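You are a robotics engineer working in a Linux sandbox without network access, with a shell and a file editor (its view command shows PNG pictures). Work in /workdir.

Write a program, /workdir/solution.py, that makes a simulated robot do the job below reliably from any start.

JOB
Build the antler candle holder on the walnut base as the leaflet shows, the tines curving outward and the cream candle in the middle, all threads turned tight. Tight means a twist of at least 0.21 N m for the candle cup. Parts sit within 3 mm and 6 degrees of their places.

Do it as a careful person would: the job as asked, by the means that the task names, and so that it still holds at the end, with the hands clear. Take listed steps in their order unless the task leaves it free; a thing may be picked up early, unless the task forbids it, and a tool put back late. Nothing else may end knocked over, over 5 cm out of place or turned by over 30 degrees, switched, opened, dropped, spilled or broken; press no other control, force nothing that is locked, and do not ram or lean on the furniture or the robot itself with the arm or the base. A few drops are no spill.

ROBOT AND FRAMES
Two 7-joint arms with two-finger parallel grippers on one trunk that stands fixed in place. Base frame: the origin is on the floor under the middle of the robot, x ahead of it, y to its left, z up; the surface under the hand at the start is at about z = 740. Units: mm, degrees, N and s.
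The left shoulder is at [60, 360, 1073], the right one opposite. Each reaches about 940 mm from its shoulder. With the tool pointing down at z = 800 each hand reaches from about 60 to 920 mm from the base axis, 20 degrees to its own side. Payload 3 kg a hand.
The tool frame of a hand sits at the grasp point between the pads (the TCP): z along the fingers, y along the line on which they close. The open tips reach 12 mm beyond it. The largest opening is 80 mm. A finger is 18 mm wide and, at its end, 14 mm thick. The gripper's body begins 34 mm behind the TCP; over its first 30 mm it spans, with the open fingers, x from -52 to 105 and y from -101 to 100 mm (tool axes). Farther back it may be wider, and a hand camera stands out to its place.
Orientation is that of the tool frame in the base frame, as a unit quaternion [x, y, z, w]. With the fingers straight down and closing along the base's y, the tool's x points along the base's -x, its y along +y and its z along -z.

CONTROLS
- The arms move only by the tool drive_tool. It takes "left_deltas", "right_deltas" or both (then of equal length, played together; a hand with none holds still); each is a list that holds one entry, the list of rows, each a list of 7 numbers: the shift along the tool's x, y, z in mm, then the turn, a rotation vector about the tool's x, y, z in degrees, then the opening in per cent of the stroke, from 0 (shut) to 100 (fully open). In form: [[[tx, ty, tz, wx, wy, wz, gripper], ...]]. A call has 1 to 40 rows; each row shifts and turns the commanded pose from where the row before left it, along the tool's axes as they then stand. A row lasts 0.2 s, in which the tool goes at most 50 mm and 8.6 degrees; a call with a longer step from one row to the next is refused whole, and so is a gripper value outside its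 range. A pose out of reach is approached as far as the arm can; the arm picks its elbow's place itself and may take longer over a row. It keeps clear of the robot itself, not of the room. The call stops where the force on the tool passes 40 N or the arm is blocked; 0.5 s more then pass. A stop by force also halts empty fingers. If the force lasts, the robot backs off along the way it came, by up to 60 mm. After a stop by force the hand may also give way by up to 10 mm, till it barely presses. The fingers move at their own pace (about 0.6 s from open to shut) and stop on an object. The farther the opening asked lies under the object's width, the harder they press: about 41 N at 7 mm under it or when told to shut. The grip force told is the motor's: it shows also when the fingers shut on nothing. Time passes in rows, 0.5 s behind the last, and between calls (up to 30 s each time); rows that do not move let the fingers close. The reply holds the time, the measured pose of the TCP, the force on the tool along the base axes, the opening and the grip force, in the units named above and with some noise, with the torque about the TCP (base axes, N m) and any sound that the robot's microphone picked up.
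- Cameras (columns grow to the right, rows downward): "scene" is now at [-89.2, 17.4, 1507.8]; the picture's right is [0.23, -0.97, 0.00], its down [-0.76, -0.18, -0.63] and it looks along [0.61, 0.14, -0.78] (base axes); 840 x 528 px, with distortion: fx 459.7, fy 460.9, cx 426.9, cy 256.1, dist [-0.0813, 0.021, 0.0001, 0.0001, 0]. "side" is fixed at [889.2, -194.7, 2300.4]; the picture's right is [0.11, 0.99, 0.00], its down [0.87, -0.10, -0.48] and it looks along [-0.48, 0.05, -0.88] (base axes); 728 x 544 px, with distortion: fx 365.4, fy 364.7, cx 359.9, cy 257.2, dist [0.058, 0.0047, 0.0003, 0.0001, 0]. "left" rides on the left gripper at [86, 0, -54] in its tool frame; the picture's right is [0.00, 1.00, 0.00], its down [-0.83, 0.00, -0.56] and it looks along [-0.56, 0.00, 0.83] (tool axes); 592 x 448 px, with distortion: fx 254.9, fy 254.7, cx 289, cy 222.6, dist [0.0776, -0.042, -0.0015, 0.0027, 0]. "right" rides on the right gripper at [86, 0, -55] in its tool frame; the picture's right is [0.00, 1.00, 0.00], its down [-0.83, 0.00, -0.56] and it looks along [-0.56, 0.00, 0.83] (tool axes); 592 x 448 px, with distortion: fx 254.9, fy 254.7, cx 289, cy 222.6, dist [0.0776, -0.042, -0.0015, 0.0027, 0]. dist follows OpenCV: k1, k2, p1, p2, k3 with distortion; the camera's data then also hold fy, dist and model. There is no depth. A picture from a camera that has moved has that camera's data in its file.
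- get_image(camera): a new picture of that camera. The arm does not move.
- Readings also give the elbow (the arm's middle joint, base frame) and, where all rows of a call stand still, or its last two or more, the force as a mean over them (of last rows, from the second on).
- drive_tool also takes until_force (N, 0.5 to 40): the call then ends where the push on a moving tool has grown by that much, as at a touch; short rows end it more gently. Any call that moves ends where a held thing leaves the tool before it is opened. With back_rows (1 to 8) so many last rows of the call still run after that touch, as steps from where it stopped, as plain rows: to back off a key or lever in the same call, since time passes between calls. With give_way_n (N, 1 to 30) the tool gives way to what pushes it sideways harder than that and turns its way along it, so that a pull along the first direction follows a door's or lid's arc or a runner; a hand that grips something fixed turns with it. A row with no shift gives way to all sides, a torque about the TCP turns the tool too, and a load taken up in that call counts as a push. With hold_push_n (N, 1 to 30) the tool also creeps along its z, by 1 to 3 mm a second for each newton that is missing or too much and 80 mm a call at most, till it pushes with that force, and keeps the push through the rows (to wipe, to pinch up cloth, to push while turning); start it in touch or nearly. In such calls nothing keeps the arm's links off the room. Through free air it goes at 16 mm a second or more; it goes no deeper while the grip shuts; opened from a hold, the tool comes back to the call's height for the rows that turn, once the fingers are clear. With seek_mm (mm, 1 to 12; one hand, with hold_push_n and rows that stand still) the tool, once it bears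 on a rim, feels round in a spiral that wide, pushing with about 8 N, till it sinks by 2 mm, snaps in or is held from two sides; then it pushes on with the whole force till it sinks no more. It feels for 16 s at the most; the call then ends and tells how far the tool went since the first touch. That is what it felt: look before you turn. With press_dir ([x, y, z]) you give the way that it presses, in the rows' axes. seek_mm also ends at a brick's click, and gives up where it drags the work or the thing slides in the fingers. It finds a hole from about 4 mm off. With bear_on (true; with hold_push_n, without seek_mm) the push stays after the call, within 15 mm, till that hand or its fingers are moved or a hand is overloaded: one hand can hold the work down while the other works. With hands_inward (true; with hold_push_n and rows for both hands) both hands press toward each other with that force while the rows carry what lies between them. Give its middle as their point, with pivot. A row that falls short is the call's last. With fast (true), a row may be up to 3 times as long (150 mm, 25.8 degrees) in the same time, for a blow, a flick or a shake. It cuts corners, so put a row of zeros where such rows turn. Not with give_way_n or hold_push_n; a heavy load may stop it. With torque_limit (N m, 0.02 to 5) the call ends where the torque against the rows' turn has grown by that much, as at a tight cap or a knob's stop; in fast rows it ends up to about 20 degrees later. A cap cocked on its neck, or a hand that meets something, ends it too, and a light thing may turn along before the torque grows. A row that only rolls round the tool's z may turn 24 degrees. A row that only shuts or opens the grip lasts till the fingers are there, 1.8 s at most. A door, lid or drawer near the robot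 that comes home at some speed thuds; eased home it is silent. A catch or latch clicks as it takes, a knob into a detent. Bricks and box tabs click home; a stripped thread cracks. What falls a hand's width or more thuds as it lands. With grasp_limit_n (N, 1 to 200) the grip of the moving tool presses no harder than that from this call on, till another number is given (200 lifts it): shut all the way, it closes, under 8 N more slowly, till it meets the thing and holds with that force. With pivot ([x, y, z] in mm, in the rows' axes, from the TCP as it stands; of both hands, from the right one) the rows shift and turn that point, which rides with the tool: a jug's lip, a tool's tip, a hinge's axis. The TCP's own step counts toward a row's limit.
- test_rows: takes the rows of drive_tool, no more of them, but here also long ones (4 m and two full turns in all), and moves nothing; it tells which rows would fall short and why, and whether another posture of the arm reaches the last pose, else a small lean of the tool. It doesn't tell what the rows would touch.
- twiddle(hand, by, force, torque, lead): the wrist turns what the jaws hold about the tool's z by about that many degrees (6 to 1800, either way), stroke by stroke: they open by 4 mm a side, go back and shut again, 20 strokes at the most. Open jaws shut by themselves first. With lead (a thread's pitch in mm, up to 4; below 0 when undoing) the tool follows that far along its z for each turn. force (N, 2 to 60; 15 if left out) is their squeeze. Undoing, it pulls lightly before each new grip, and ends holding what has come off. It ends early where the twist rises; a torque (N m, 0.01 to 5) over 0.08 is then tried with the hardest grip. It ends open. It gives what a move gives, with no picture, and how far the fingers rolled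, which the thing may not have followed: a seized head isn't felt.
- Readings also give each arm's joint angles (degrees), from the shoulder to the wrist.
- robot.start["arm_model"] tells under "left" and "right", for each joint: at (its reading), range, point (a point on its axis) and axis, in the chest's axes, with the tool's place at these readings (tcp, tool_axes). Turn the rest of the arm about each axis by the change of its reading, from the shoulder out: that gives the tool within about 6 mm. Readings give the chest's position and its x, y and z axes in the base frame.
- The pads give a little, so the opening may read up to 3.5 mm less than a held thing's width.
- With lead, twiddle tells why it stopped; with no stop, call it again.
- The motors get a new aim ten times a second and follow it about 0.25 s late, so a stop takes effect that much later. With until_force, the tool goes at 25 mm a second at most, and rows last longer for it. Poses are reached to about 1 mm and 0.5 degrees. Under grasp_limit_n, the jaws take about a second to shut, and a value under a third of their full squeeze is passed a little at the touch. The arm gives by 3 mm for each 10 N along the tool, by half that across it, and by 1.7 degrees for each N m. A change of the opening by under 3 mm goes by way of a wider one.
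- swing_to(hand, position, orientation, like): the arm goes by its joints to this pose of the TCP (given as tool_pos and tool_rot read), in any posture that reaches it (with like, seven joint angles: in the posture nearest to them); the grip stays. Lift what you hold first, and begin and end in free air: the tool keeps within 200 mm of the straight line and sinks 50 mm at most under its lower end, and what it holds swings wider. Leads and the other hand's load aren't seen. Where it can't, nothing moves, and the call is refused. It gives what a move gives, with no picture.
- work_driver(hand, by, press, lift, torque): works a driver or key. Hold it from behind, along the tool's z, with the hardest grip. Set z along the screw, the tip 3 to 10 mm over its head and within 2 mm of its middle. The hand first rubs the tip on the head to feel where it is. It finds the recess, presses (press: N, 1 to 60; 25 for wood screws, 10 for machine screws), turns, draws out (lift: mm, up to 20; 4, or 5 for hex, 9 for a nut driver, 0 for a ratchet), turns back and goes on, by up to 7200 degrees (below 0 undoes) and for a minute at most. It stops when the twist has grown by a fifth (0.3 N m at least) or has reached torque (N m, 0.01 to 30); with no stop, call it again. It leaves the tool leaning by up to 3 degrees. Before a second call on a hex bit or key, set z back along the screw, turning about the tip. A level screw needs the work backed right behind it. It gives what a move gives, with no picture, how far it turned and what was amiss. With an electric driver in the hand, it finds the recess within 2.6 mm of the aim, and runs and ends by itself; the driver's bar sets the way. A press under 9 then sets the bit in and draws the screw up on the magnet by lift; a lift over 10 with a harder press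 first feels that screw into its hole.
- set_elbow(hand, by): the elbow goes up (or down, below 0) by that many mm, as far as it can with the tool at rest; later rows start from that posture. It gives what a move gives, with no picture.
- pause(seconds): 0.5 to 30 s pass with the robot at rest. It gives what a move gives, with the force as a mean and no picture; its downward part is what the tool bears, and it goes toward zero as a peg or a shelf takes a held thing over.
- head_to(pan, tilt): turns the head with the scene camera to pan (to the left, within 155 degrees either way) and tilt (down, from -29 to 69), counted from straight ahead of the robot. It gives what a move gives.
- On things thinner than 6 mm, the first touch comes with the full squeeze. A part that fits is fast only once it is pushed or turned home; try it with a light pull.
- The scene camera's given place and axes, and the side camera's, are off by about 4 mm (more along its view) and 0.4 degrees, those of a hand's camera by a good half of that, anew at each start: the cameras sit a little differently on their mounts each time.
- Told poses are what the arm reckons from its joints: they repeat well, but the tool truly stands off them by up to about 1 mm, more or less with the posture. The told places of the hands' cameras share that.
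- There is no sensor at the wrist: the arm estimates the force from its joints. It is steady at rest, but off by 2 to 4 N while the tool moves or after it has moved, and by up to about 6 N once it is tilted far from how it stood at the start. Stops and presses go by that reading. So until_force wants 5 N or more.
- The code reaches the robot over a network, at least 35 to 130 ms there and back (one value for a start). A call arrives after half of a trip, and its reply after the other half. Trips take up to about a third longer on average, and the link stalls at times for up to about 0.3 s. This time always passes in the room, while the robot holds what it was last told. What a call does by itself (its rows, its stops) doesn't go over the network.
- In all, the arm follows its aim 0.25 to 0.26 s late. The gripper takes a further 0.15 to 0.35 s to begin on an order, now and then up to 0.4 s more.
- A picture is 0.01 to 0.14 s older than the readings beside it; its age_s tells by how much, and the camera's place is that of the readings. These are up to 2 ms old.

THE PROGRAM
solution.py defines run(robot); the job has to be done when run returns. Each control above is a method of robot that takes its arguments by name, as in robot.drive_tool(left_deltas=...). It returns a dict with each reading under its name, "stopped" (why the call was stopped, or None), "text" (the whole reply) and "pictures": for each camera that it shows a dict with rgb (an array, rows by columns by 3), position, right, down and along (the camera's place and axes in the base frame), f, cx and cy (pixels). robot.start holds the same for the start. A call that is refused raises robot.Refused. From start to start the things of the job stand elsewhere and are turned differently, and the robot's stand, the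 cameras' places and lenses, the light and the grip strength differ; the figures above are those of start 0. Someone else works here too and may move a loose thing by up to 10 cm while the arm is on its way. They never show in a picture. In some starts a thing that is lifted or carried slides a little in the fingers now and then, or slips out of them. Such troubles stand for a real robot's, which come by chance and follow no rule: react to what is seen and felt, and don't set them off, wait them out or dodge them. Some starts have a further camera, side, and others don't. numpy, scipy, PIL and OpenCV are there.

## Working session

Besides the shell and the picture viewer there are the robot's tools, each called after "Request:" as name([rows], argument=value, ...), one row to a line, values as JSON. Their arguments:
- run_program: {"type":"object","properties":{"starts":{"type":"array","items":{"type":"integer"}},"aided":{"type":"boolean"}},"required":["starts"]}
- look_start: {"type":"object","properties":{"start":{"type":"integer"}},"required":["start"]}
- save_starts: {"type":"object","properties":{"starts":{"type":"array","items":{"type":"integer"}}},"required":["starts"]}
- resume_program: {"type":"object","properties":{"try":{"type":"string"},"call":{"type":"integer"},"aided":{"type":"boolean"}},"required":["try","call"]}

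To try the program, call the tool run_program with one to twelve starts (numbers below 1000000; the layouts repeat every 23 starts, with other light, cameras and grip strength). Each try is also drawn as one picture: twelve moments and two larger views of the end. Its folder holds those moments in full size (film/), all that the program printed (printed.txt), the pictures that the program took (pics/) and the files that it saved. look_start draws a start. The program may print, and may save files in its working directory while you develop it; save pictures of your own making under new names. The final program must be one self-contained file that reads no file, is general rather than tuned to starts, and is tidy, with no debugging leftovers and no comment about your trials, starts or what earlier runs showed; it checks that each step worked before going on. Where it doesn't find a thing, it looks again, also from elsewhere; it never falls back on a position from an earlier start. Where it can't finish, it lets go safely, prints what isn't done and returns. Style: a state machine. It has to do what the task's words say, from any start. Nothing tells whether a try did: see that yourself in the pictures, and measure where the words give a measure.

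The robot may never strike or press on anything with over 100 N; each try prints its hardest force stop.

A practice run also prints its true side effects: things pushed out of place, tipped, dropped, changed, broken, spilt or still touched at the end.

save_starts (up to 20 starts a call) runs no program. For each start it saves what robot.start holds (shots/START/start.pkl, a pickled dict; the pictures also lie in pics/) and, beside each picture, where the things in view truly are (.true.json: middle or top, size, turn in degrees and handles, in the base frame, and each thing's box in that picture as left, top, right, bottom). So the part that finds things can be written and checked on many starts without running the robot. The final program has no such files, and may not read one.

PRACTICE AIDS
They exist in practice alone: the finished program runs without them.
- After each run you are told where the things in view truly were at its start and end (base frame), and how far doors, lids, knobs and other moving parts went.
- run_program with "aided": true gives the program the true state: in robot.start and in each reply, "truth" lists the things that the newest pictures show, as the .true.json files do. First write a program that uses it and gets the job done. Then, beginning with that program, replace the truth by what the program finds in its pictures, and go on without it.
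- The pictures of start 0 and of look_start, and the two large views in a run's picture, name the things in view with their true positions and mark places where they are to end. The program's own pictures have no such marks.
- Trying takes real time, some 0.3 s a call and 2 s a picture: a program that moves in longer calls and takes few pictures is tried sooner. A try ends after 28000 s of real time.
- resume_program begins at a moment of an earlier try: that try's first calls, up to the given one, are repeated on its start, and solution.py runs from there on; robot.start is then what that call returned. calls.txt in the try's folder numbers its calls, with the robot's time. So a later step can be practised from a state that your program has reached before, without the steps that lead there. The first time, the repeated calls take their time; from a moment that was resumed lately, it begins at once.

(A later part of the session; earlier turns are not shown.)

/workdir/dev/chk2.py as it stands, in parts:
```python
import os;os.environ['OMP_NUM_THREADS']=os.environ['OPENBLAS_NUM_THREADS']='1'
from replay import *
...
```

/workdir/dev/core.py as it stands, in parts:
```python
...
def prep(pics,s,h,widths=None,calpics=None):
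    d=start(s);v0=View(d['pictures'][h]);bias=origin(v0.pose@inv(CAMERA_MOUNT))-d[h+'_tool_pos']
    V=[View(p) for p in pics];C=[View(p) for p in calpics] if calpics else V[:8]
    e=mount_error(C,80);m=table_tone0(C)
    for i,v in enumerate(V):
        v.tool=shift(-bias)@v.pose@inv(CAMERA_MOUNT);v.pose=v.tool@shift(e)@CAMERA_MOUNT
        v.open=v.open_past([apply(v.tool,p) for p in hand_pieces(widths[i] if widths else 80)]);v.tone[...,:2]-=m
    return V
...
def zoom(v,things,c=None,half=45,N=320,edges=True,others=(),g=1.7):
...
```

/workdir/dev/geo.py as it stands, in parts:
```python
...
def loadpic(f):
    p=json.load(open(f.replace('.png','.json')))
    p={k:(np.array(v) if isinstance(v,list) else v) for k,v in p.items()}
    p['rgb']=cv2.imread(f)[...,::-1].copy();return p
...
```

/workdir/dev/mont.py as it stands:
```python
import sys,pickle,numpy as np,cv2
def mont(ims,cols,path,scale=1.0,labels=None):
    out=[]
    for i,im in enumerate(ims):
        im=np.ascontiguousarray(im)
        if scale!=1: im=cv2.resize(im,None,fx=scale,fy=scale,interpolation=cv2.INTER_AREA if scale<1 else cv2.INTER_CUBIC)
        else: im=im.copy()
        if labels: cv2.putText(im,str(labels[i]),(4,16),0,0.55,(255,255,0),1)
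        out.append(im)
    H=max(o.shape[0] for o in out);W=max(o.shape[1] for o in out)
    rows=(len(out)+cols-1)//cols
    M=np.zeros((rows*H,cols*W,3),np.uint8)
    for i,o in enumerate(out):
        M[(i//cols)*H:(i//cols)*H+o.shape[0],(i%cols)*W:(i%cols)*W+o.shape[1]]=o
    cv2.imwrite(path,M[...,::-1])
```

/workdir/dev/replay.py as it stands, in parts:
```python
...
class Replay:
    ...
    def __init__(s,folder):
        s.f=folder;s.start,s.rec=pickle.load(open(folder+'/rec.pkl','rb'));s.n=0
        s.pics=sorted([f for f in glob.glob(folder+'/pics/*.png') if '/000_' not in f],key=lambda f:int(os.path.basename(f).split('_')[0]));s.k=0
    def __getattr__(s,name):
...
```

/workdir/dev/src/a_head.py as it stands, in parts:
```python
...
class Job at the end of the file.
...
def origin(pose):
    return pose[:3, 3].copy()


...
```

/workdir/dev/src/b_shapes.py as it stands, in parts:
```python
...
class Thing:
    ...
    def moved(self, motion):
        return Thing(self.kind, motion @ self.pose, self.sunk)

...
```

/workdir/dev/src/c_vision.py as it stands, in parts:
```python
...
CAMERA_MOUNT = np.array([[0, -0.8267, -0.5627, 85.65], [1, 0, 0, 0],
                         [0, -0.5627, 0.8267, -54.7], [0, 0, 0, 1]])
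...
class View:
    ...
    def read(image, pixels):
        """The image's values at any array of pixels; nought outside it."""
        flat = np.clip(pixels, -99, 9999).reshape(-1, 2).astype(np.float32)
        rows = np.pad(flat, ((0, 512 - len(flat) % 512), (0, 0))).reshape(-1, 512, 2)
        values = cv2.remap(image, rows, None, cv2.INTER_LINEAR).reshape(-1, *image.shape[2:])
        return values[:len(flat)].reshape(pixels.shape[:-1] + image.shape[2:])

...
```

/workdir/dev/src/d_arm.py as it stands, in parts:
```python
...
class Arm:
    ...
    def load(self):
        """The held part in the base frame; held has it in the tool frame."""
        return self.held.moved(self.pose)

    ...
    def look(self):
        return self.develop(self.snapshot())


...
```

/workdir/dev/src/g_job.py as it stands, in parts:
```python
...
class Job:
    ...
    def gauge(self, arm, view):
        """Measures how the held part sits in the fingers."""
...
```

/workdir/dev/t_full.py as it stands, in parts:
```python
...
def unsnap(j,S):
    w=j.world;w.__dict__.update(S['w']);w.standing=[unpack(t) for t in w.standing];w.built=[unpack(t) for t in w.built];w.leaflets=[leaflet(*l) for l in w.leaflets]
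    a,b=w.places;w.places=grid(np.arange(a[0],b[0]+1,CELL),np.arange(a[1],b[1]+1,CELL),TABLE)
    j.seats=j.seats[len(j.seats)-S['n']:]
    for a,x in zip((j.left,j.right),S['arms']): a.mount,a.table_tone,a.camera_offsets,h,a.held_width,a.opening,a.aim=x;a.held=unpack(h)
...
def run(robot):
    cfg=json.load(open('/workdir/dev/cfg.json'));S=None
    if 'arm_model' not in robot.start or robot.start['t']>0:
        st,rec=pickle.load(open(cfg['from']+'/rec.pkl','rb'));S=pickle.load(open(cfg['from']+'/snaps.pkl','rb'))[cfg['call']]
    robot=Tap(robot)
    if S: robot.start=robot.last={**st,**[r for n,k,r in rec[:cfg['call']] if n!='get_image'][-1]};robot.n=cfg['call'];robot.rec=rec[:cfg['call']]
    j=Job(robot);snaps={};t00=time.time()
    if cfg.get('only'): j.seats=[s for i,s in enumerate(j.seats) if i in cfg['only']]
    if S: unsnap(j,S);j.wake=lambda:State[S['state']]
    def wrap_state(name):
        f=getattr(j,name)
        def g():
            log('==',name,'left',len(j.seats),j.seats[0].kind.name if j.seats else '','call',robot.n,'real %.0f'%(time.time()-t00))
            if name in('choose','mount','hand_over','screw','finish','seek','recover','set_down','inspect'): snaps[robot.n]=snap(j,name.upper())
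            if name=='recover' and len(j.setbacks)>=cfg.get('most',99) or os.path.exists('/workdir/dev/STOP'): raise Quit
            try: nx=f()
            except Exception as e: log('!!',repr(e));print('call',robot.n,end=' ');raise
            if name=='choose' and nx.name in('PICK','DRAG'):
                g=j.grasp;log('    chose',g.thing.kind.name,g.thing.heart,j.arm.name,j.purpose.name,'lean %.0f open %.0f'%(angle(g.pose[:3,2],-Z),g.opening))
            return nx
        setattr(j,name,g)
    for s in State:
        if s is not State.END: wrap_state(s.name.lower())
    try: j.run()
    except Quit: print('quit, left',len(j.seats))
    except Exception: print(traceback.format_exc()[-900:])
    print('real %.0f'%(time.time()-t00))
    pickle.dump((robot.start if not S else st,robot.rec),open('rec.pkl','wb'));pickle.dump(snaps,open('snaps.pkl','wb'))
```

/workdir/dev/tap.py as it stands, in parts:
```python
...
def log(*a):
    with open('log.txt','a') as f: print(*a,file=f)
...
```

```bash
cd /workdir; cut -c1-175 runs/013_start3/log.txt | sed -n 1,175p
```

```text
== wake left 7 crown call 0 real 0
1 pic left
2 l dri 9 t 3.5 p [ 498.6  129.7 1034.5] F [1 1 0] Tz -0.06 w 80.0 0 q 8 1 18 121 6 72 23 ey 324
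2 r dri 9 t 3.5 p [ 498.8 -290.4 1035. ] F [ 3 -2 -1] Tz -0.14 w 80.0 0 q 9 -7 -1 130 2 72 7 ey -354
3 pic left
4 pic right
5 l dri 9 t 6.1 p [ 729.1  129.9 1034.5] F [0 2 1] Tz -0.1 w 80.0 0 q 11 45 13 55 -4 95 21 ey 290
5 r dri 9 t 6.1 p [ 748.7 -290.4 1034.4] F [ 1  0 -3] Tz -0.03 w 80.0 0 q 6 40 -2 62 2 92 5 ey -333
6 pic left
7 pic right
8 l dri 9 t 8.8 p [ 748.2  369.5 1035.4] F [1 1 0] Tz -0.03 w 80.0 0 q -5 40 8 64 -5 92 1 ey 374
8 r dri 9 t 8.8 p [ 718.4  -79.9 1035. ] F [ 1  0 -1] Tz -0.04 w 80.0 0 q 20 47 3 51 3 96 22 ey -258
9 pic left
10 pic right
11 l dri 14 t 12.4 p [ 780.1  426.4 1034.9] F [0 2 0] Tz 0.02 w 80.0 0 q -13 34 15 76 -25 72 -82 ey 392
11 r dri 14 t 12.4 p [ 498.5  -80.3 1035. ] F [ 2  0 -2] Tz -0.02 w 80.0 0 q 24 5 7 116 7 72 28 ey -308
12 pic left
13 pic right
14 l dri 9 t 15.1 p [ 519.8  425.9 1035.1] F [0 2 0] Tz -0.01 w 80.0 0 q -19 -12 15 139 -15 53 -85 ey 343
15 pic left
== choose left 7 crown call 15 real 46
    chose crown [ 632.1 -182.7  755.1] left MOUNT lean 0 open 62
== pick left 7 crown call 15 real 46
16 r dri 14 t 34.5 p [ 330.9 -520.7 1019.5] F [ 2  0 -2] Tz -0.28 w 80.0 0 q -6 -43 -25 162 -20 60 -15 ey -376
17 l dri 18 t 38.9 p [ 632.5 -182.7  812.4] F [0 2 0] Tz -0.05 w 62.1 0 q 30 70 27 50 -28 65 -52 ey 166
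18 pic left
    locate crown 0.76 at [ 632.1 -182.1  755.1] moved [-0.   0.6  0. ] turn [-0.  -0.  -0.3]
19 l dri 1 t 39.8 p [ 632.3 -182.7  812.1] F [0 1 0] Tz -0.06 w 62.1 0 q 30 70 27 51 -28 65 -52 ey 167
20 l dri 4 t 41.2 p [ 632.1 -182.5  800.8] F [ 0  1 -1] Tz -0.02 w 62.1 0 q 30 71 27 50 -28 64 -53 ey 165
21 l dri 9 until_for=9.0 t 43.6 p [ 632.7 -182.   756.3] F [-1  1 -1] Tz -0.07 w 62.1 0 q 32 76 26 45 -28 63 -54 ey 159
22 l dri 1 grasp_lim=200 t 45.3 p [ 632.7 -182.   756.3] F [-1  1 -1] Tz -0.05 w 46.4 28 q 32 76 26 45 -28 63 -54 ey 159
23 l dri 5 t 46.9 p [ 632.7 -182.3  811.5] F [ 0  0 -2] Tz -0.04 w 46.4 28 q 30 70 27 50 -27 65 -53 ey 166
== mount left 7 crown call 23 real 85
24 pic left
    fit crown 0.87 at [ 632.1 -184.3  809.9] moved [ 0.  -2.1 -0.4] turn [-0.  0. -0.]
25 l dri 16 t 51.0 p [619.6 114.9 894.5] F [-1 -1 -1] Tz -0.07 w 46.4 28 q 11 24 13 114 -8 42 30 ey 302
26 pic left
    fit base 0.76 at [624.  136.2 779.2] moved [0.7 0.7 1.2] turn [-0. -0. -0.]
27 l dri 4 t 52.5 p [621.4 116.  873.6] F [-1  1  0] Tz -0.06 w 46.4 27 q 12 27 12 114 -8 40 30 ey 300
28 l dri 17 until_for=8.0 t 54.0 p [621.8 116.  869.5] F [0 1 0] Tz -0.02 w 46.4 28 q 12 27 12 114 -9 40 30 ey 299 stopped in row 4 (left hand): the force on the tool changed 
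29 l dri 2 t 55.0 p [621.5 116.  873.2] F [ 0  0 -1] Tz -0.04 w 46.4 28 q 12 27 12 114 -8 40 30 ey 300
30 l dri 2 t 56.0 p [620.6 115.6 874.1] F [0 2 0] Tz -0.01 w 46.4 27 q 12 26 12 114 -8 40 30 ey 300
31 l dri 2 t 57.0 p [620.6 115.7 874.1] F [0 2 0] Tz 0.0 w 46.4 28 q 12 26 12 114 -8 40 30 ey 300
32 l dri 17 until_for=8.0 t 58.4 p [620.1 115.9 869.4] F [0 2 1] Tz 0.06 w 46.4 28 q 12 27 12 114 -9 40 30 ey 299 stopped in row 4 (left hand): the force on the tool changed b
33 l dri 2 t 59.4 p [619.6 115.8 872.9] F [0 1 0] Tz -0.03 w 46.4 28 q 12 26 12 114 -8 40 30 ey 300
34 l dri 2 t 60.4 p [622.7 116.5 873.7] F [-1  0  0] Tz 0.03 w 46.4 28 q 12 27 12 114 -8 40 30 ey 300
35 l dri 17 until_for=8.0 t 64.3 p [623.8 116.8 825.5] F [3 2 1] Tz 0.04 w 46.4 28 q 12 32 11 113 -10 36 31 ey 293
36 l dri 1 t 65.5 p [622.7 116.6 824.4] F [ 0  0 -1] Tz 0.07 w 60.6 0 q 12 32 11 113 -10 36 31 ey 293
== check left 7 crown call 36 real 126
37 l dri 5 t 67.1 p [622.4 116.  870. ] F [0 1 0] Tz -0.08 w 60.6 0 q 12 27 12 113 -8 40 30 ey 299
38 pic left
    fit base 0.80 at [623.8 136.4 779.5] moved [-0.2  0.2  1.5] turn [-0. -0. -0.]
== choose left 6 sleeve call 38 real 129
    chose sleeve [512.9  15.1 759.9] left MOUNT lean 0 open 46
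== pick left 6 sleeve call 38 real 129
39 l dri 12 t 70.8 p [513.3  14.6 820.6] F [0 1 1] Tz -0.13 w 46.4 0 q 24 28 13 122 -12 31 46 ey 256
40 pic left
    locate sleeve 0.89 at [513.   16.1 759.9] moved [0.1 1.  0. ] turn [ 0.  -0.   0.1]
41 l dri 1 t 71.7 p [513.4  14.7 820.8] F [0 1 0] Tz -0.13 w 46.4 0 q 24 28 13 122 -12 31 46 ey 256
42 l dri 4 t 73.1 p [513.2  15.7 809.9] F [0 1 0] Tz -0.24 w 46.4 0 q 24 29 13 122 -12 30 46 ey 253
43 l dri 9 until_for=9.0 t 75.5 p [512.5  15.8 764.3] F [0 1 1] Tz -0.03 w 46.4 0 q 26 35 11 121 -14 26 47 ey 239
44 l dri 1 grasp_lim=200 t 77.2 p [512.5  15.9 764.3] F [0 1 1] Tz -0.03 w 30.4 28 q 26 35 11 121 -14 26 47 ey 239
45 l dri 5 t 78.8 p [512.9  15.7 819.7] F [ 0  0 -1] Tz -0.16 w 30.4 28 q 24 28 13 123 -12 31 46 ey 255
== mount left 6 sleeve call 45 real 149
46 pic left
    fit sleeve 0.87 at [514.   15.8 815.8] moved [ 0.6 -0.1  0.5] turn [-0. -0.  0.]
47 l dri 7 t 81.0 p [622.9  16.3 877.4] F [-1  1 -1] Tz -0.03 w 30.4 28 q 15 34 18 102 -14 47 10 ey 272
48 pic left
    fit base 0.84 at [624.4 136.6 778.9] moved [0.6 0.2 0.9] turn [-0.  -0.   0.1]
49 l dri 4 t 82.6 p [622.8  16.9 855. ] F [0 1 0] Tz -0.04 w 30.4 28 q 16 36 17 102 -15 44 11 ey 268
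50 l dri 18 until_for=8.0 t 86.8 p [623.7  17.  804.3] F [0 2 3] Tz -0.02 w 30.4 28 q 17 42 16 100 -16 40 12 ey 260
51 l dri 2 until_for=18.0 t 87.8 p [623.8  17.  804.3] F [-4  2 14] Tz -0.02 w 30.4 28 q 17 42 16 100 -16 40 12 ey 260
52 l dri 1 t 89.6 p [623.7  17.1 804.3] F [0 1 1] Tz -0.04 w 44.4 0 q 17 42 16 100 -16 40 12 ey 260
== check left 6 sleeve call 52 real 181
53 l dri 5 t 91.2 p [623.1  16.9 841.6] F [-1  0 -1] Tz -0.04 w 44.4 0 q 16 38 17 101 -15 43 11 ey 266
54 pic left
    fit base 0.71 at [624.4 136.8 778.6] moved [0.  0.3 0.6] turn [-0.  -0.   0.1]
== choose left 5 pan call 54 real 184
    chose pan [500.  -92.8 744.9] left MOUNT lean 0 open 72
== pick left 5 pan call 54 real 185
55 l dri 14 t 95.4 p [488.  -91.8 808.6] F [-1  1  0] Tz 0.08 w 71.3 0 q 34 36 12 110 -13 36 54 ey 204
56 pic left
    locate pan 0.93 at [500.4 -91.2 744.9] moved [0.4 1.7 0. ] turn [-0.  -0.   0.1]
57 l dri 1 t 96.3 p [487.8 -92.  808.6] F [-1  1  0] Tz 0.06 w 71.3 0 q 34 36 12 110 -13 36 54 ey 204
58 l dri 4 t 97.7 p [487.7 -90.7 797.5] F [0 0 0] Tz 0.05 w 71.3 0 q 35 37 12 110 -13 34 55 ey 201
59 l dri 9 until_for=9.0 t 100.1 p [489.  -91.2 753. ] F [-1  1 -1] Tz -0.03 w 71.3 0 q 36 43 10 108 -14 31 56 ey 188
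60 l dri 1 grasp_lim=200 t 102.0 p [489.  -91.2 753. ] F [-1  1 -1] Tz -0.04 w 53.1 28 q 36 43 10 108 -14 31 56 ey 188
61 l dri 5 t 103.8 p [489.2 -91.7 808.5] F [ 0  2 -1] Tz -0.15 w 53.1 28 q 35 36 12 110 -12 36 54 ey 204
== mount left 5 pan call 61 real 205
62 pic left
    fit pan 0.78 at [502.2 -92.  800.6] moved [1.9 0.1 0. ] turn [ 0.  0. -0.]
63 l dri 8 t 106.2 p [622.9  16.4 865.2] F [0 0 0] Tz -0.11 w 53.1 28 q 22 34 11 102 -9 45 37 ey 255
64 pic left
    fit base 0.78 at [624.5 136.3 778.9] moved [ 0.1 -0.5  0.9] turn [-0. -0. -0.]
65 l dri 4 t 107.8 p [622.7  16.  843.4] F [-1  1  0] Tz -0.04 w 53.1 27 q 22 37 10 102 -9 43 37 ey 251
66 l dri 6 until_for=8.0 t 109.2 p [623.1  16.1 839.7] F [0 1 0] Tz -0.04 w 53.1 28 q 22 37 10 101 -9 42 37 ey 251 stopped in row 4 (left hand): the force on the tool changed 
67 l dri 2 t 110.2 p [623.2  16.  844.2] F [-1  1 -2] Tz -0.06 w 53.1 28 q 22 37 10 101 -9 43 37 ey 251
68 l dri 2 t 111.2 p [622.1  15.7 844. ] F [-1  1 -1] Tz -0.01 w 53.1 28 q 22 37 10 102 -9 43 37 ey 251
69 l dri 2 t 112.2 p [620.9  16.4 843.8] F [ 0  1 -1] Tz -0.04 w 53.1 28 q 22 36 10 102 -9 43 37 ey 252
70 l dri 6 until_for=8.0 t 113.6 p [621.5  16.2 840.2] F [ 0  1 -1] Tz -0.05 w 53.1 28 q 22 37 10 102 -9 42 37 ey 251 stopped in row 4 (left hand): the force on the tool chang
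71 l dri 2 t 114.6 p [621.3  16.3 843.6] F [ 0  1 -1] Tz -0.14 w 53.1 28 q 22 36 10 102 -9 43 37 ey 252
72 l dri 2 t 115.6 p [624.2  15.8 844. ] F [ 0  0 -1] Tz -0.09 w 53.1 28 q 22 37 10 101 -9 43 37 ey 251
73 l dri 6 until_for=8.0 t 117.4 p [624.4  16.3 827.1] F [2 1 0] Tz -0.16 w 53.1 28 q 22 38 10 101 -10 41 37 ey 248
74 l dri 2 until_for=18.0 t 118.4 p [624.6  16.2 826.9] F [-3  3 10] Tz -0.18 w 53.1 28 q 22 39 10 101 -10 41 37 ey 248
75 l dri 1 t 120.0 p [624.6  16.1 826.9] F [0 0 0] Tz -0.2 w 67.3 0 q 22 39 10 101 -10 41 37 ey 248
== check left 5 pan call 75 real 243
76 l dri 5 t 121.6 p [623.9  16.4 866.4] F [ 0  0 -2] Tz -0.12 w 67.3 0 q 22 34 11 102 -9 45 37 ey 255
77 pic left
    fit base 0.78 at [624.3 136.3 778.9] moved [-0.2  0.   0.9] turn [-0.  -0.  -0.2]
== choose left 4 cup call 77 real 247
    chose cup [764.2 116.3 760.9] left MOUNT lean 0 open 46
== pick left 4 cup call 77 real 247
78 l dri 7 t 123.9 p [764.9 116.2 820.9] F [0 1 0] Tz -0.01 w 46.1 0 q 14 54 8 74 -8 53 23 ey 278
79 pic left
    locate cup 0.75 at [765.2 117.6 760.9] moved [1.  1.3 0. ] turn [ 0.  -0.   0.1]
80 l dri 1 t 124.8 p [764.7 115.9 820.9] F [0 1 0] Tz 0.0 w 46.1 0 q 14 54 8 74 -8 53 23 ey 278
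81 l dri 4 t 126.2 p [765.  116.7 810.4] F [0 2 0] Tz -0.02 w 46.1 0 q 13 55 8 74 -8 52 23 ey 279
82 l dri 9 until_for=9.0 t 128.6 p [764.9 117.5 765.4] F [0 0 0] Tz -0.04 w 46.1 0 q 14 60 7 72 -8 49 23 ey 275
83 l dri 1 grasp_lim=200 t 129.8 p [764.9 117.6 765.4] F [0 1 0] Tz -0.03 w 29.3 28 q 14 60 7 72 -8 49 23 ey 275
84 l dri 5 t 131.4 p [765.  118.2 820.7] F [0 1 0] Tz -0.21 w 29.3 28 q 13 54 8 74 -7 52 22 ey 279
== mount left 4 cup call 84 real 262
85 pic left
    fit cup 0.91 at [765.  117.8 816.9] moved [-0.4 -0.1  0.4] turn [-0.  0. -0.]
86 l dri 12 t 134.8 p [623.1  16.5 878.1] F [ 0  1 -1] Tz -0.03 w 29.3 28 q 22 33 11 102 -8 46 34 ey 257
87 pic left
    fit base 0.79 at [624.5 136.4 778.7] moved [0.2 0.1 0.7] turn [-0.  -0.   0.1]
88 l dri 4 t 136.4 p [623.3  16.9 856. ] F [-1 -1 -1] Tz -0.03 w 29.3 28 q 22 35 10 102 -8 43 34 ey 253
89 l dri 2 t 137.4 p [624.   17.2 856. ] F [-1  0  0] Tz -0.05 w 29.3 28 q 22 35 10 102 -8 44 34 ey 253
90 l dri 4 until_for=8.0 t 138.8 p [623.9  16.9 847.5] F [-1  0  1] Tz 0.01 w 29.3 28 q 22 36 10 102 -8 43 34 ey 252
== screw left 4 cup call 90 real 284
91 l dri 1 t 140.0 p [623.8  16.7 846.2] F [-1  0  0] Tz -0.01 w 40.3 0 q 22 36 10 102 -8 43 34 ey 251
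92 l dri 2 t 141.0 p [623.9  16.7 846.3] F [0 1 0] Tz -0.14 w 40.3 0 q 27 36 4 102 -4 42 60 ey 239
93 l dri 1 grasp_lim=8.0 t 142.8 p [623.6  16.8 846.4] F [-2  4  0] Tz -0.11 w 29.6 8 q 27 36 4 102 -4 42 60 ey 239
94 l dri 9 t 145.2 p [623.8  16.7 846.2] F [-2  2  0] Tz -0.05 w 29.6 8 q -6 46 43 100 -40 50 -136 ey 334
95 l dri 1 t 146.8 p [623.6  16.6 846.3] F [1 0 1] Tz -0.06 w 40.3 0 q -6 46 43 100 -40 50 -135 ey 333
96 l dri 9 t 149.2 p [624.2  16.7 845.7] F [-1  1  0] Tz -0.1 w 40.3 0 q 30 36 1 102 0 42 58 ey 232
97 l dri 1 grasp_lim=8.0 t 151.0 p [624.3  17.  845.7] F [ 0  1 -1] Tz -0.14 w 29.9 8 q 30 36 1 102 0 42 58 ey 232
98 l dri 9 t 153.3 p [623.5  16.8 845.1] F [-3  0  0] Tz -0.05 w 29.3 7 q -3 45 40 100 -36 49 -137 ey 324
99 l dri 1 t 154.5 p [624.2  16.5 844.9] F [0 1 0] Tz -0.08 w 40.3 0 q -3 45 39 100 -36 49 -137 ey 323
100 l dri 9 t 156.9 p [624.1  16.2 845.4] F [0 1 0] Tz -0.11 w 40.3 0 q 31 36 0 102 0 42 58 ey 229
101 l dri 1 grasp_lim=8.0 t 158.7 p [623.9  16.6 845.2] F [0 1 0] Tz -0.06 w 29.9 8 q 31 36 0 102 0 42 58 ey 229
102 l dri 9 t 161.1 p [624.1  16.4 844.5] F [-1  0  0] Tz 0.01 w 29.6 7 q -4 45 40 100 -37 49 -137 ey 325
103 l dri 1 t 162.1 p [624.2  16.5 844.6] F [ 1  0 -1] Tz -0.03 w 40.6 0 q -4 45 40 100 -36 49 -136 ey 324
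104 l dri 9 t 164.5 p [624.2  16.  844.6] F [-1  1  0] Tz -0.13 w 40.6 0 q 31 36 0 102 0 42 59 ey 230
105 l dri 1 grasp_lim=8.0 t 166.3 p [623.8  16.5 844.4] F [-1  1 -1] Tz -0.04 w 30.2 8 q 31 36 1 102 0 42 58 ey 230
106 l dri 9 t 168.7 p [623.7  16.5 843.5] F [0 2 2] Tz -0.2 w 29.3 6 q -3 45 39 100 -36 48 -137 ey 323
107 l dri 1 t 169.9 p [623.6  16.4 843.5] F [0 1 0] Tz -0.16 w 40.3 0 q -3 44 39 100 -36 48 -136 ey 323
108 l dri 9 t 172.3 p [624.2  16.8 842.8] F [ 0  0 -1] Tz 0.01 w 40.3 0 q 31 36 0 102 1 42 58 ey 228
109 l dri 1 grasp_lim=8.0 t 174.1 p [624.1  16.6 843.1] F [ 0  1 -1] Tz 0.0 w 29.9 8 q 31 36 0 102 1 42 57 ey 229
110 l dri 9 t 176.4 p [623.7  16.3 842.6] F [-3  0 -1] Tz -0.11 w 29.3 7 q -4 45 40 100 -37 49 -137 ey 325
111 l dri 1 t 177.6 p [623.7  16.2 842.8] F [0 1 0] Tz -0.1 w 40.3 0 q -4 45 40 100 -37 49 -136 ey 324
112 l dri 9 t 180.0 p [623.7  16.4 842.1] F [0 2 0] Tz -0.19 w 40.3 0 q 31 36 0 102 0 42 58 ey 229
113 l dri 1 grasp_lim=8.0 t 181.8 p [623.8  16.4 842.4] F [0 2 0] Tz -0.13 w 29.9 8 q 31 36 1 102 0 42 58 ey 230
114 l dri 9 t 184.2 p [623.2  16.3 841.6] F [-2  1  0] Tz -0.17 w 29.3 6 q -3 45 39 100 -36 48 -137 ey 323
115 l dri 1 t 185.6 p [624.3  16.7 841.6] F [ 0  1 -1] Tz -0.14 w 40.3 0 q -3 45 39 100 -36 48 -137 ey 322
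116 l dri 9 t 188.0 p [624.   16.3 841.5] F [-1  1  0] Tz -0.07 w 40.3 0 q 30 36 1 102 -1 41 59 ey 231
117 l dri 1 grasp_lim=8.0 t 189.8 p [624.1  16.8 841.3] F [0 2 0] Tz -0.06 w 29.9 9 q 30 36 1 102 -1 42 58 ey 231
118 l dri 9 t 192.3 p [624.1  16.3 840.8] F [-2  1  0] Tz -0.07 w 29.6 8 q -4 45 40 100 -37 49 -136 ey 324
119 l dri 1 t 193.5 p [624.1  16.3 840.9] F [-1  1  0] Tz 0.03 w 40.6 0 q -4 45 40 100 -37 49 -136 ey 324
120 l dri 9 t 195.9 p [623.7  16.  840.1] F [-1  2  0] Tz 0.02 w 40.6 0 q 31 36 0 102 0 42 58 ey 229
121 l dri 1 grasp_lim=8.0 t 197.7 p [623.7  17.3 840.3] F [-2  4  0] Tz -0.02 w 30.2 8 q 31 36 0 102 0 42 58 ey 229
122 l dri 9 t 200.0 p [624.1  17.8 840.1] F [-2  4  1] Tz -0.13 w 30.2 8 q -4 46 40 100 -38 49 -136 ey 326
123 l dri 1 t 201.2 p [624.5  16.7 839.2] F [-1  1  0] Tz -0.07 w 40.3 0 q -4 46 40 99 -37 49 -136 ey 326
124 l dri 5 t 203.1 p [624.2  15.8 839.3] F [0 0 0] Tz 0.06 w 40.3 0 q 12 39 21 101 -19 44 -38 ey 277
125 l dri 1 grasp_lim=200 t 204.3 p [625.   16.2 839.4] F [2 0 0] Tz 0.06 w 29.3 28 q 12 39 21 101 -19 44 -38 ey 277
126 l dri 3 hold_push=8.0 t 205.5 p [625.   16.1 839.3] F [0 2 9] Tz 0.1 w 29.3 28 q 12 39 21 101 -19 44 -38 ey 277
127 l dri 27 torque_li=0.44999999999999996 t 206.7 p [625.   16.1 839.3] F [-1  2  2] Tz 0.01 w 29.3 28 q 12 39 22 101 -19 43 -40 ey 278 stopped in row 3 (left hand): the torq
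128 l pau 0 seconds=0.5 t 207.7 p [625.   16.1 839.3] F [-1  2  1] Tz 0.09 w 29.3 28 q 12 39 22 101 -19 44 -40 ey 278
129 l pau 0 seconds=0.5 t 208.8 p [624.8  16.1 839.3] F [0 0 0] Tz 0.11 w 29.3 28 q 12 39 22 101 -19 43 -40 ey 277
130 l pau 0 seconds=0.5 t 209.9 p [624.8  16.1 839.3] F [0 0 0] Tz 0.13 w 29.3 28 q 12 39 22 101 -19 44 -40 ey 277
131 l pau 0 seconds=0.5 t 211.0 p [624.8  16.1 839.3] F [ 0 -1 -1] Tz 0.14 w 29.3 28 q 12 39 22 101 -19 44 -40 ey 277
132 l dri 1 t 212.5 p [624.8  16.1 839.3] F [ 0  1 -1] Tz 0.02 w 40.3 0 q 12 39 22 101 -19 44 -40 ey 277
133 l pau 0 seconds=0.5 t 213.6 p [624.8  16.1 839.3] F [ 0  1 -1] Tz 0.02 w 40.3 0 q 12 39 22 101 -19 44 -40 ey 277
134 l pau 0 seconds=0.5 t 214.6 p [624.8  16.  839.3] F [ 0  1 -1] Tz 0.03 w 40.3 0 q 12 39 22 101 -19 44 -40 ey 277
135 l pau 0 seconds=0.5 t 215.7 p [624.8  16.1 839.3] F [ 0  0 -1] Tz 0.02 w 40.3 0 q 12 39 22 101 -19 44 -40 ey 277
```

```bash
cd /workdir; grep -A5 -B2 torque_li runs/013_start3/log.txt | sed 's/ q .* ey [0-9]*//; s/0.44999999999999996/.45/' | grep -v pau | cut -c1-200 | sed -n 1,60p; tail -4 runs/013_start3/log.txt;  echo; grep -A1 -B2 torque_li runs/013_start10/log.txt | sed 's/ q .* ey [0-9]*//; s/0.44999999999999996/.45/' | grep -v pau | cut -c1-200 | sed -n 1,30p
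```

```text
125 l dri 1 grasp_lim=200 t 204.3 p [625.   16.2 839.4] F [2 0 0] Tz 0.06 w 29.3 28
126 l dri 3 hold_push=8.0 t 205.5 p [625.   16.1 839.3] F [0 2 9] Tz 0.1 w 29.3 28
127 l dri 27 torque_li=.45 t 206.7 p [625.   16.1 839.3] F [-1  2  2] Tz 0.01 w 29.3 28 stopped in row 3 (left hand): the torque grew by the amount asked; the commanded pose is now the measured one
132 l dri 1 t 212.5 p [624.8  16.1 839.3] F [ 0  1 -1] Tz 0.02 w 40.3 0
--
142 l dri 1 grasp_lim=200 t 226.9 p [625.4  16.3 839.3] F [1 2 0] Tz -0.14 w 29.9 28
143 l dri 3 hold_push=8.0 t 228.1 p [625.4  16.3 839.3] F [0 3 7] Tz -0.12 w 29.9 28
144 l dri 27 torque_li=.45 t 237.7 p [624.9  14.6 837.5] F [0 0 6] Tz 0.37 w 30.2 28
149 l dri 1 t 244.1 p [624.9  14.6 837.5] F [0 1 0] Tz -0.03 w 40.0 0
--
159 l dri 1 grasp_lim=200 t 259.2 p [624.3  17.6 837.8] F [2 3 0] Tz -0.01 w 29.9 28
160 l dri 3 hold_push=8.0 t 260.4 p [624.3  17.6 837.8] F [-1  6  8] Tz -0.07 w 29.9 28
161 l dri 27 torque_li=.45 t 261.6 p [624.4  17.1 837.8] F [ 2  1 -1] Tz -0.27 w 29.9 28 stopped in row 3 (left hand): the torque grew by the amount asked; the commanded pose is now the measured one
166 l dri 1 t 267.1 p [624.2  17.2 837.7] F [0 1 0] Tz 0.01 w 40.0 0
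--
176 l dri 1 grasp_lim=200 t 281.8 p [625.1  17.5 837.7] F [2 3 0] Tz -0.25 w 30.2 28
177 l dri 3 hold_push=8.0 t 283.0 p [625.1  17.5 837.7] F [-2  3  8] Tz 0.02 w 30.2 27
178 l dri 27 torque_li=.45 t 286.2 p [625.1  15.6 837.4] F [ 0  2 -1] Tz -0.04 w 29.3 28 stopped in row 12 (left hand): the torque grew by the amount asked; the commanded pose is now the measured one
183 l dri 1 t 291.7 p [625.1  15.6 837.4] F [0 1 0] Tz -0.02 w 40.3 0
--
193 l dri 1 grasp_lim=200 t 306.2 p [625.   15.9 837.6] F [3 1 0] Tz -0.13 w 29.9 28
194 l dri 3 hold_push=8.0 t 307.4 p [625.   15.9 837.6] F [-2  5  8] Tz -0.18 w 29.9 28
195 l dri 27 torque_li=.45 t 309.2 p [625.3  15.6 837.4] F [1 1 0] Tz -0.03 w 29.9 28 stopped in row 4 (left hand): the torque grew by the amount asked; the commanded pose is now the measured one
200 l dri 1 t 315.0 p [625.2  15.6 837.4] F [0 0 0] Tz -0.07 w 40.0 0
--
210 l dri 1 grasp_lim=200 t 329.7 p [626.   16.6 837.3] F [2 2 3] Tz -0.11 w 29.9 28
211 l dri 3 hold_push=8.0 t 330.9 p [626.1  16.6 837.3] F [-1  5  9] Tz -0.05 w 29.9 28
212 l dri 27 torque_li=.45 t 335.6 p [625.6  16.5 837.4] F [-1  2  1] Tz -0.25 w 29.3 27 stopped in row 13 (left hand): the torque grew by the amount asked; the commanded pose is now the measured one
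217 l dri 1 t 341.1 p [625.5  16.6 837.3] F [ 1  1 -1] Tz -0.04 w 40.3 0
223 l dri 4 t 348.6 p [626.   16.8 882.8] F [ 0  1 -1] Tz -0.14 w 40.3 0 q 42 33 -12 102 9 46 102 ey 213
== survey left 4 cup call 223 real 811
!! Setback('the left arm has no free way')
== recover left 4 cup call 223 real 811

169 l dri 1 grasp_lim=200 t 287.5 p [618.5  66.3 839.8] F [ 3  2 -1] Tz -0.15 w 29.5 45
170 l dri 3 hold_push=8.0 t 288.7 p [620.   66.5 839.4] F [3 3 7] Tz -0.12 w 29.3 45
171 l dri 27 torque_li=.45 t 290.2 p [620.2  67.  839.1] F [ 2  1 -1] Tz -0.1 w 29.3 45 stopped in row 3 (left hand): the torque grew by the amount asked; the commanded pose is now the measured one
--
186 l dri 1 grasp_lim=200 t 311.0 p [620.2  67.  838.9] F [ 1  0 -1] Tz 0.11 w 29.5 46
187 l dri 3 hold_push=8.0 t 312.2 p [620.3  67.  838.9] F [-4  5 11] Tz 0.11 w 29.5 44
188 l dri 27 torque_li=.45 t 313.4 p [620.3  66.9 838.9] F [0 1 0] Tz -0.22 w 29.5 45 stopped in row 3 (left hand): the torque grew by the amount asked; the commanded pose is now the measured one
--
203 l dri 1 grasp_lim=200 t 333.5 p [620.5  67.3 839. ] F [-1  2  2] Tz -0.11 w 30.0 45
204 l dri 3 hold_push=8.0 t 334.8 p [620.5  67.3 839. ] F [-5  3 10] Tz -0.05 w 30.0 45
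205 l dri 27 torque_li=.45 t 335.7 p [620.6  67.1 839. ] F [ 1  1 -1] Tz -0.21 w 30.0 45 stopped in row 2 (left hand): the torque grew by the amount asked; the commanded pose is now the measured one
--
220 l dri 1 grasp_lim=200 t 357.5 p [621.4  67.8 838.7] F [3 1 1] Tz -0.11 w 30.0 45
221 l dri 3 hold_push=8.0 t 358.7 p [621.3  67.8 838.7] F [-3  2  8] Tz -0.02 w 30.0 45
222 l dri 27 torque_li=.45 t 362.1 p [621.9  67.1 838.6] F [ 2  2 -1] Tz -0.24 w 29.0 45 stopped in row 9 (left hand): the torque grew by the amount asked; the commanded pose is now the measured one
--
237 l dri 1 grasp_lim=200 t 382.7 p [622.5  66.6 838.7] F [-2  1  2] Tz -0.28 w 29.8 45
238 l dri 3 hold_push=8.0 t 383.9 p [622.5  66.7 838.7] F [-5  2  8] Tz -0.05 w 29.8 45
239 l dri 27 torque_li=.45 t 385.0 p [622.5  66.6 838.7] F [0 0 0] Tz -0.31 w 29.8 45 stopped in row 3 (left hand): the torque grew by the amount asked; the commanded pose is now the measured one
--
254 l dri 1 grasp_lim=200 t 406.9 p [622.4  68.6 838.2] F [-3  6  1] Tz 0.27 w 30.0 45
255 l dri 3 hold_push=8.0 t 408.1 p [622.8  68.4 838.1] F [-5  7  7] Tz -0.17 w 30.0 46
256 l dri 27 torque_li=.45 t 409.1 p [622.9  68.4 838. ] F [1 2 1] Tz -0.43 w 30.0 45 stopped in row 2 (left hand): the torque grew by the amount asked; the commanded pose is now the measured one
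```

View /workdir/runs/013_start3/film.png

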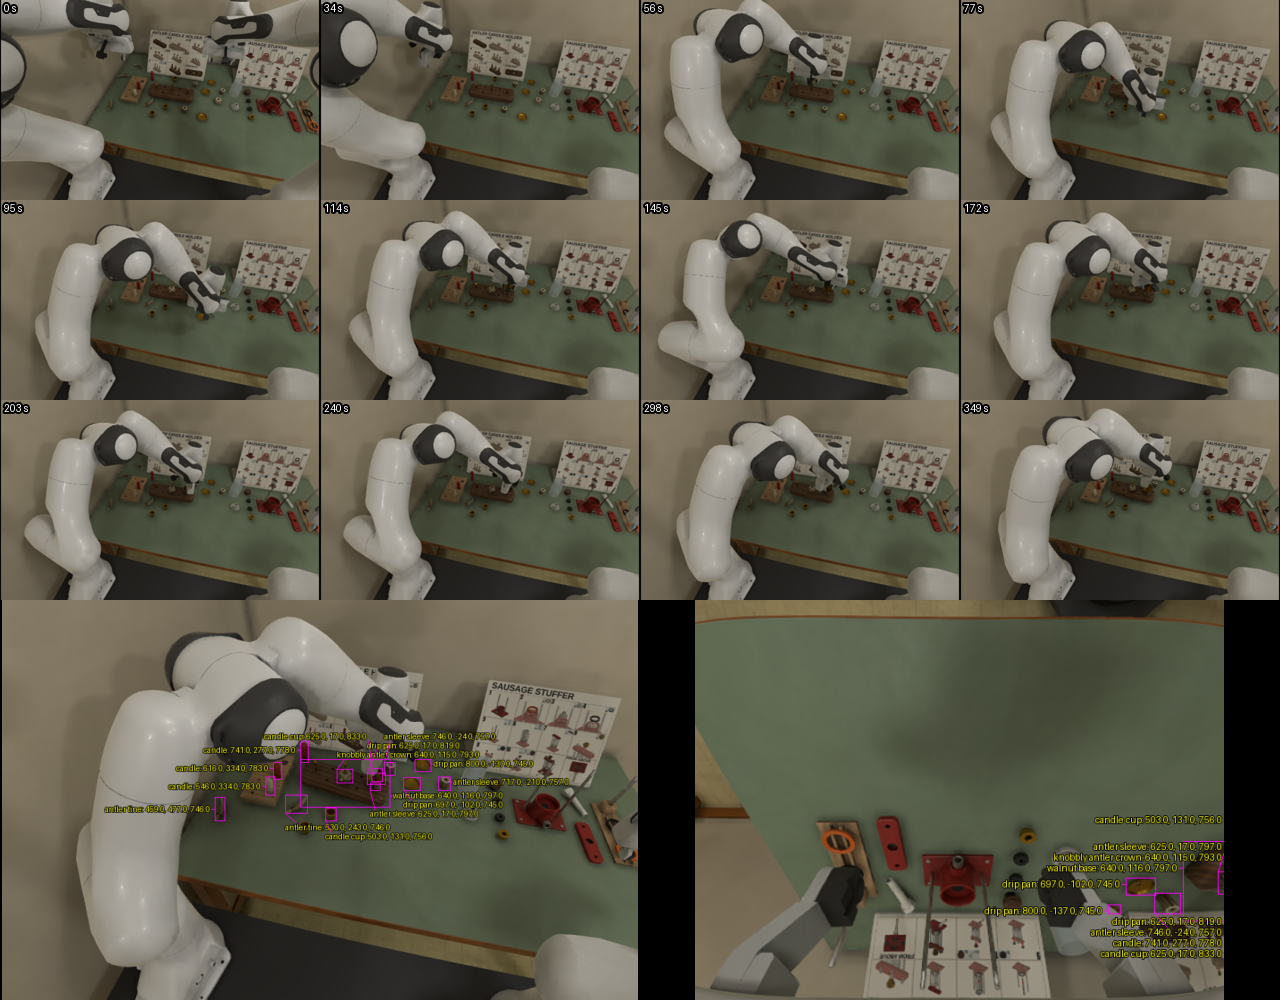

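```bash
cd /workdir; cat > dev/lg.sh <<'E'
#!/bin/bash
# lg.sh folder [from] [to] : short log, without plain moves
f=$(ls -d /workdir/runs/$1* | tail -1); awk -v a=${2:-0} -v b=${3:-99999} '{if($1+0>0)n=$1+0; if(n>=a&&n<=b)print}' $f/log.txt | sed 's/ q .* ey [0-9-]*//; s/stopped in row/STOP/; s/the force on the tool/force/; s/; the commanded.*//; s/ dri / /; s/ Tz [-0-9.]*//; s/  */ /g; s/\[ /[/g' | cut -c1-150 | if [ -z "$4" ]; then grep -E '^(==|!!| )|=|STOP|reach|sound' | grep -v '== choose\|== pick\|== check\|grasp_lim=8\|seconds='; else cat; fi
E
chmod +x dev/lg.sh; dev/lg.sh 013_start10 0 135; python - <<'E'
import pickle
s,r=pickle.load(open('/workdir/runs/013_start10/rec.pkl','rb'))
print([x for n,k,x in r if n=='get_image'][12]['truth'][:2]); print(r[59][2]['text'][-300:])
E
```

```text
== wake left 7 crown call 0 real 0
 chose crown [700.1 -101.1 755. ] left MOUNT lean 0 open 62
 locate crown 0.83 at [698.7 -100.7 755. ] moved [-1.4 0.3 0. ] turn [-0. -0. 0.1]
21 l 9 until_for=9.0 t 49.0 p [698.9 -101.2 757.3] F [0 2 -1] w 61.9 0
22 l 1 grasp_lim=200 t 50.7 p [698.5 -101.2 757.8] F [0 1 0] w 46.8 45
== mount left 7 crown call 23 real 93
 fit crown 0.81 at [697.7 -103.6 809.6] moved [-1.3 -2.3 -0.1] turn [-0. 0. -0.]
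 fit base 0.73 at [617.7 184.8 778.6] moved [-0.7 -0.4 0.6] turn [0. 0. -0.]
28 l 18 until_for=8.0 t 58.4 p [619.8 164.6 870.2] F [0 2 0] w 46.8 45 STOP 4 (left hand): force changed by as much as was asked
31 l 18 until_for=8.0 t 61.9 p [620.8 164.9 870.3] F [-1 2 0] w 46.8 45 STOP 4 (left hand): force changed by as much as was asked
35 l 18 until_for=8.0 t 66.2 p [618.7 164.4 869.8] F [1 2 -1] w 46.8 45 STOP 4 (left hand): force changed by as much as was asked
38 l 18 until_for=8.0 t 69.7 p [619.9 163.8 870.3] F [0 2 -1] w 46.8 45 STOP 4 (left hand): force changed by as much as was asked
42 l 18 until_for=8.0 t 74.3 p [619.3 165.4 870.3] F [0 2 -1] w 46.8 45 STOP 5 (left hand): force changed by as much as was asked
46 l 18 until_for=8.0 t 78.7 p [622.4 164.2 870.2] F [1 2 0] w 46.8 45 STOP 3 (left hand): force changed by as much as was asked
50 l 18 until_for=8.0 t 86.3 p [616.5 165.1 822.5] F [0 2 0] w 46.8 45
 fit base 0.76 at [617.9 184.8 778.7] moved [0.2 -0. 0.7] turn [0. 0. 0.]
 chose sleeve [718.8 48.8 759.9] left MOUNT lean 0 open 46
 locate sleeve 0.97 at [718.4 49.5 759.9] moved [-0.4 0.7 0. ] turn [0. -0. -0.4]
58 l 9 until_for=9.0 t 102.7 p [718.3 49.7 764.6] F [2 2 0] w 45.8 0
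59 l 1 grasp_lim=200 t 104.4 p [718.2 49.7 764.9] F [0 2 -1] w 30.2 45
60 l 5 t 106.6 p [718.5 50.2 820.5] F [1 1 -1] w 0.0 32 STOP 5 (left hand): the held thing left the tool
!! Setback('the sleeve slipped out of the fingers')
== recover left 6 sleeve call 60 real 197
== survey left 6 sleeve call 60 real 197
 chose sleeve [567.3 -48.7 760. ] left MOUNT lean 0 open 46
 locate sleeve 0.93 at [567.2 -47.5 760. ] moved [-0.1 1.2 -0. ] turn [-0. -0. 0.3]
82 l 9 until_for=9.0 t 141.9 p [567.5 -48.3 765.4] F [0 1 0] w 46.3 0
83 l 1 grasp_lim=200 t 143.7 p [567.5 -48.1 764.9] F [0 1 0] w 29.3 45
== mount left 6 sleeve call 84 real 257
 fit sleeve 0.81 at [567.7 -47.6 815.5] moved [1.2 -0.4 -0.1] turn [0. -0. 0.]
 fit base 0.80 at [617.6 184.5 778.4] moved [-0.3 -0.3 0.4] turn [-0. 0. -0.1]
90 l 18 until_for=8.0 t 154.6 p [616.9 64.8 850.3] F [1 1 -1] w 29.3 45 STOP 4 (left hand): force changed by as much as was asked
94 l 18 until_for=8.0 t 158.9 p [618.6 65.1 852. ] F [1 0 0] w 29.3 45 STOP 3 (left hand): force changed by as much as was asked
97 l 18 until_for=8.0 t 165.2 p [616.6 64.4 804.7] F [-1 2 3] w 29.3 45
98 l 2 until_for=18.0 t 166.2 p [616.7 64.3 804.6] F [-5 4 15] w 29.3 44
 fit base 0.67 at [617.5 184.7 778.5] moved [-0.1 0.2 0.5] turn [-0. 0. 0.1]
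 chose pan [489.2 -47.7 744.8] left MOUNT lean 0 open 72
 locate pan 0.93 at [488.2 -45.8 744.8] moved [-1. 1.9 0. ] turn [0. -0. 0.3]
106 l 9 until_for=9.0 t 180.0 p [476.2 -45.8 753.9] F [2 1 -1] w 71.3 0
107 l 1 grasp_lim=200 t 181.7 p [476.1 -45.7 754. ] F [1 1 -1] w 54.5 46
== mount left 5 pan call 108 real 337
 fit pan 0.81 at [490.2 -44.1 799.9] moved [1.9 0.6 0. ] turn [0. 0. -0.]
 fit base 0.69 at [618. 185.6 778.9] moved [0.5 0.8 0.9] turn [-0. -0. 0.5]
114 l 6 until_for=8.0 t 190.3 p [617.5 65.3 828.1] F [2 0 0] w 54.5 45
115 l 2 until_for=18.0 t 191.3 p [617.5 65.1 827.7] F [-1 3 10] w 54.5 45
 fit base 0.68 at [618. 185.6 778.9] moved [-0. 0. 0.9] turn [-0. -0. -0.1]
 chose cup [729.2 185.6 760.9] left MOUNT lean 0 open 46
 locate cup 0.91 at [729.4 184.8 760.9] moved [0.2 -0.7 0. ] turn [0. -0. 0.]
123 l 9 until_for=9.0 t 202.6 p [729.7 185. 765.4] F [0 2 0] w 45.6 0
124 l 1 grasp_lim=200 t 204.3 p [729.9 185.2 765.4] F [1 2 0] w 29.5 45
== mount left 4 cup call 125 real 376
 fit cup 0.99 at [728.9 184.6 816.1] moved [-0.3 -0.1 0.4] turn [0. -0. -0.]
 fit base 0.72 at [618. 185.6 778.8] moved [-0. 0. 0.8] turn [-0. -0. -0.]
130 l 4 until_for=8.0 t 212.6 p [619. 65.5 851.1] F [-1 2 0] w 29.5 45 STOP 4 (left hand): force changed by as much as was asked
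134 l 4 until_for=8.0 t 217.2 p [617.7 65.4 847.4] F [0 0 1] w 29.5 45
== screw left 4 cup call 134 real 397
[{'name': 'walnut base', 'centre': [618.0, 165.0, 797.0], 'size': [290.0, 95.0, 113.0], 'yaw': -91.0, 'tilt': 0, 'foot_top_z': [740.0, 853.0]}, {'name': 'knobbly antler crown', 'centre': [622.0, 165.0, 891.0], 'size': [48.0, 46.0, 26.0], 'yaw': -86.0, 'tilt': 0, 'foot_top_z': [878.0, 905.0]}]
53.9]
left joints allow a turn about the tool's z of: [270.0, -100.0]
chest position: [0.1, -0.0, 1072.9]
chest axes: [[1.0, 0.0, 0.0], [0.0, 1.0, 0.0], [0.0, 0.0, 1.0]]
head pan, tilt: [9.9, 47.1]
stopped in row 5 (left hand): the held thing left the tool; the commanded pose is now the measured one
```

```bash
cd /workdir/dev; ls ../runs/013_start10/pics | head -20 | tr '\n' ' '; cat > tr.py <<'E'
# offline access to a recorded try
import os;os.environ['OMP_NUM_THREADS']=os.environ['OPENBLAS_NUM_THREADS']='1'
from core import *
import core
_s=open('/workdir/dev/t_full.py').read();exec(_s[:_s.index('def spy')])
class R0:
    class Refused(Exception):pass
    def __init__(s,st):s.start=st
class Try:
    def __init__(s,name):
        s.f=sorted(glob.glob('/workdir/runs/'+name))[-1];s.start,s.rec=pickle.load(open(s.f+'/rec.pkl','rb'));s.snaps=pickle.load(open(s.f+'/snaps.pkl','rb'))
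        P=sorted([f for f in glob.glob(s.f+'/pics/*.png') if '/000_' not in f],key=lambda f:int(os.path.basename(f).split('_')[0]))
        N=[i+1 for i,r in enumerate(s.rec) if r[0]=='get_image'];s.pics=dict(zip(N[::-1],P[::-1]))
    def reading(s,n): return {**s.start,**([{}]+[r for a,k,r in s.rec[:n] if a!='get_image'])[-1]}
    def job(s,n):
        j=Job(R0(s.reading(n)));K=[k for k in s.snaps if k<=n];unsnap(j,pickle.loads(pickle.dumps(s.snaps[max(K) if K else min(s.snaps)])));return j
    def view(s,n,j=None):
        j=j or s.job(n-1);h=s.rec[n-1][1]['camera'];a=getattr(j,h);r0=a.reading;a.reading=s.reading(n);j.robot.get_image=lambda camera:{'pictures':{h:loadpic(s.pics[n])}};v=a.look();a.reading=r0;return v
    def truth(s,n,name=''): return [t for t in s.rec[n-1][2].get('truth',[]) if name in t['name']]
    def next_pic(s,n): return min(k for k in s.pics if k>n)
E
cat > m7.py <<'E'
from tr import *
ims=[]
for nm in('013_start3','013_start10'):
    T=Try(nm)
    for n,S in T.snaps.items():
        if S['state']=='MOUNT':
            j=T.job(n);v=T.view(n+1,j);h0=origin(j.left.held.pose);r=j.gauge(j.left,v);print(nm,j.left.held.kind.name,h0,origin(j.left.held.pose),origin(j.left.mount-CAMERA_MOUNT))
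            ims.append(zoom(v,[j.left.held.moved(v.tool)],half=36,N=400,g=1.5))
mont(ims,4,'../v/a.png')
E
python m7.py
```

```text
000_left.json 000_left.png 000_right.json 000_right.png 000_scene.json 000_scene.png 000_side.json 000_side.png 001_left.json 001_left.png 003_left.json 003_left.png 004_right.json 004_right.png 007_left.json 007_left.png 008_right.json 008_right.png 010_left.json 010_left.png 013_start3 crown [-0.26 -0.54 16.23] [-2.24  0.05 16.62] [ 0.25  2.09 -6.1 ]
013_start3 sleeve [-0.51  0.13 24.37] [-1.11  0.04 23.9 ] [ 0.25  2.09 -6.1 ]
013_start3 pan [ 0.57  0.01 13.14] [-1.32  0.09 13.13] [ 0.25  2.09 -6.1 ]
013_start3 cup [-0.28  0.15 25.46] [ 0.09  0.04 25.01] [ 0.25  2.09 -6.1 ]
013_start10 crown [ 0.48 -0.03 17.78] [-2.19 -0.01 17.83] [ 3.51 -2.09 -1.91]
013_start10 sleeve [ 0.36  0.6  24.94] [-0.88  0.17 25.  ] [ 3.51 -2.09 -1.91]
013_start10 pan [-0.06  0.01 14.24] [-2.    0.57 14.23] [ 3.51 -2.09 -1.91]
013_start10 cup [ 0.63 -0.05 25.46] [ 0.98  0.03 25.04] [ 3.51 -2.09 -1.91]
```

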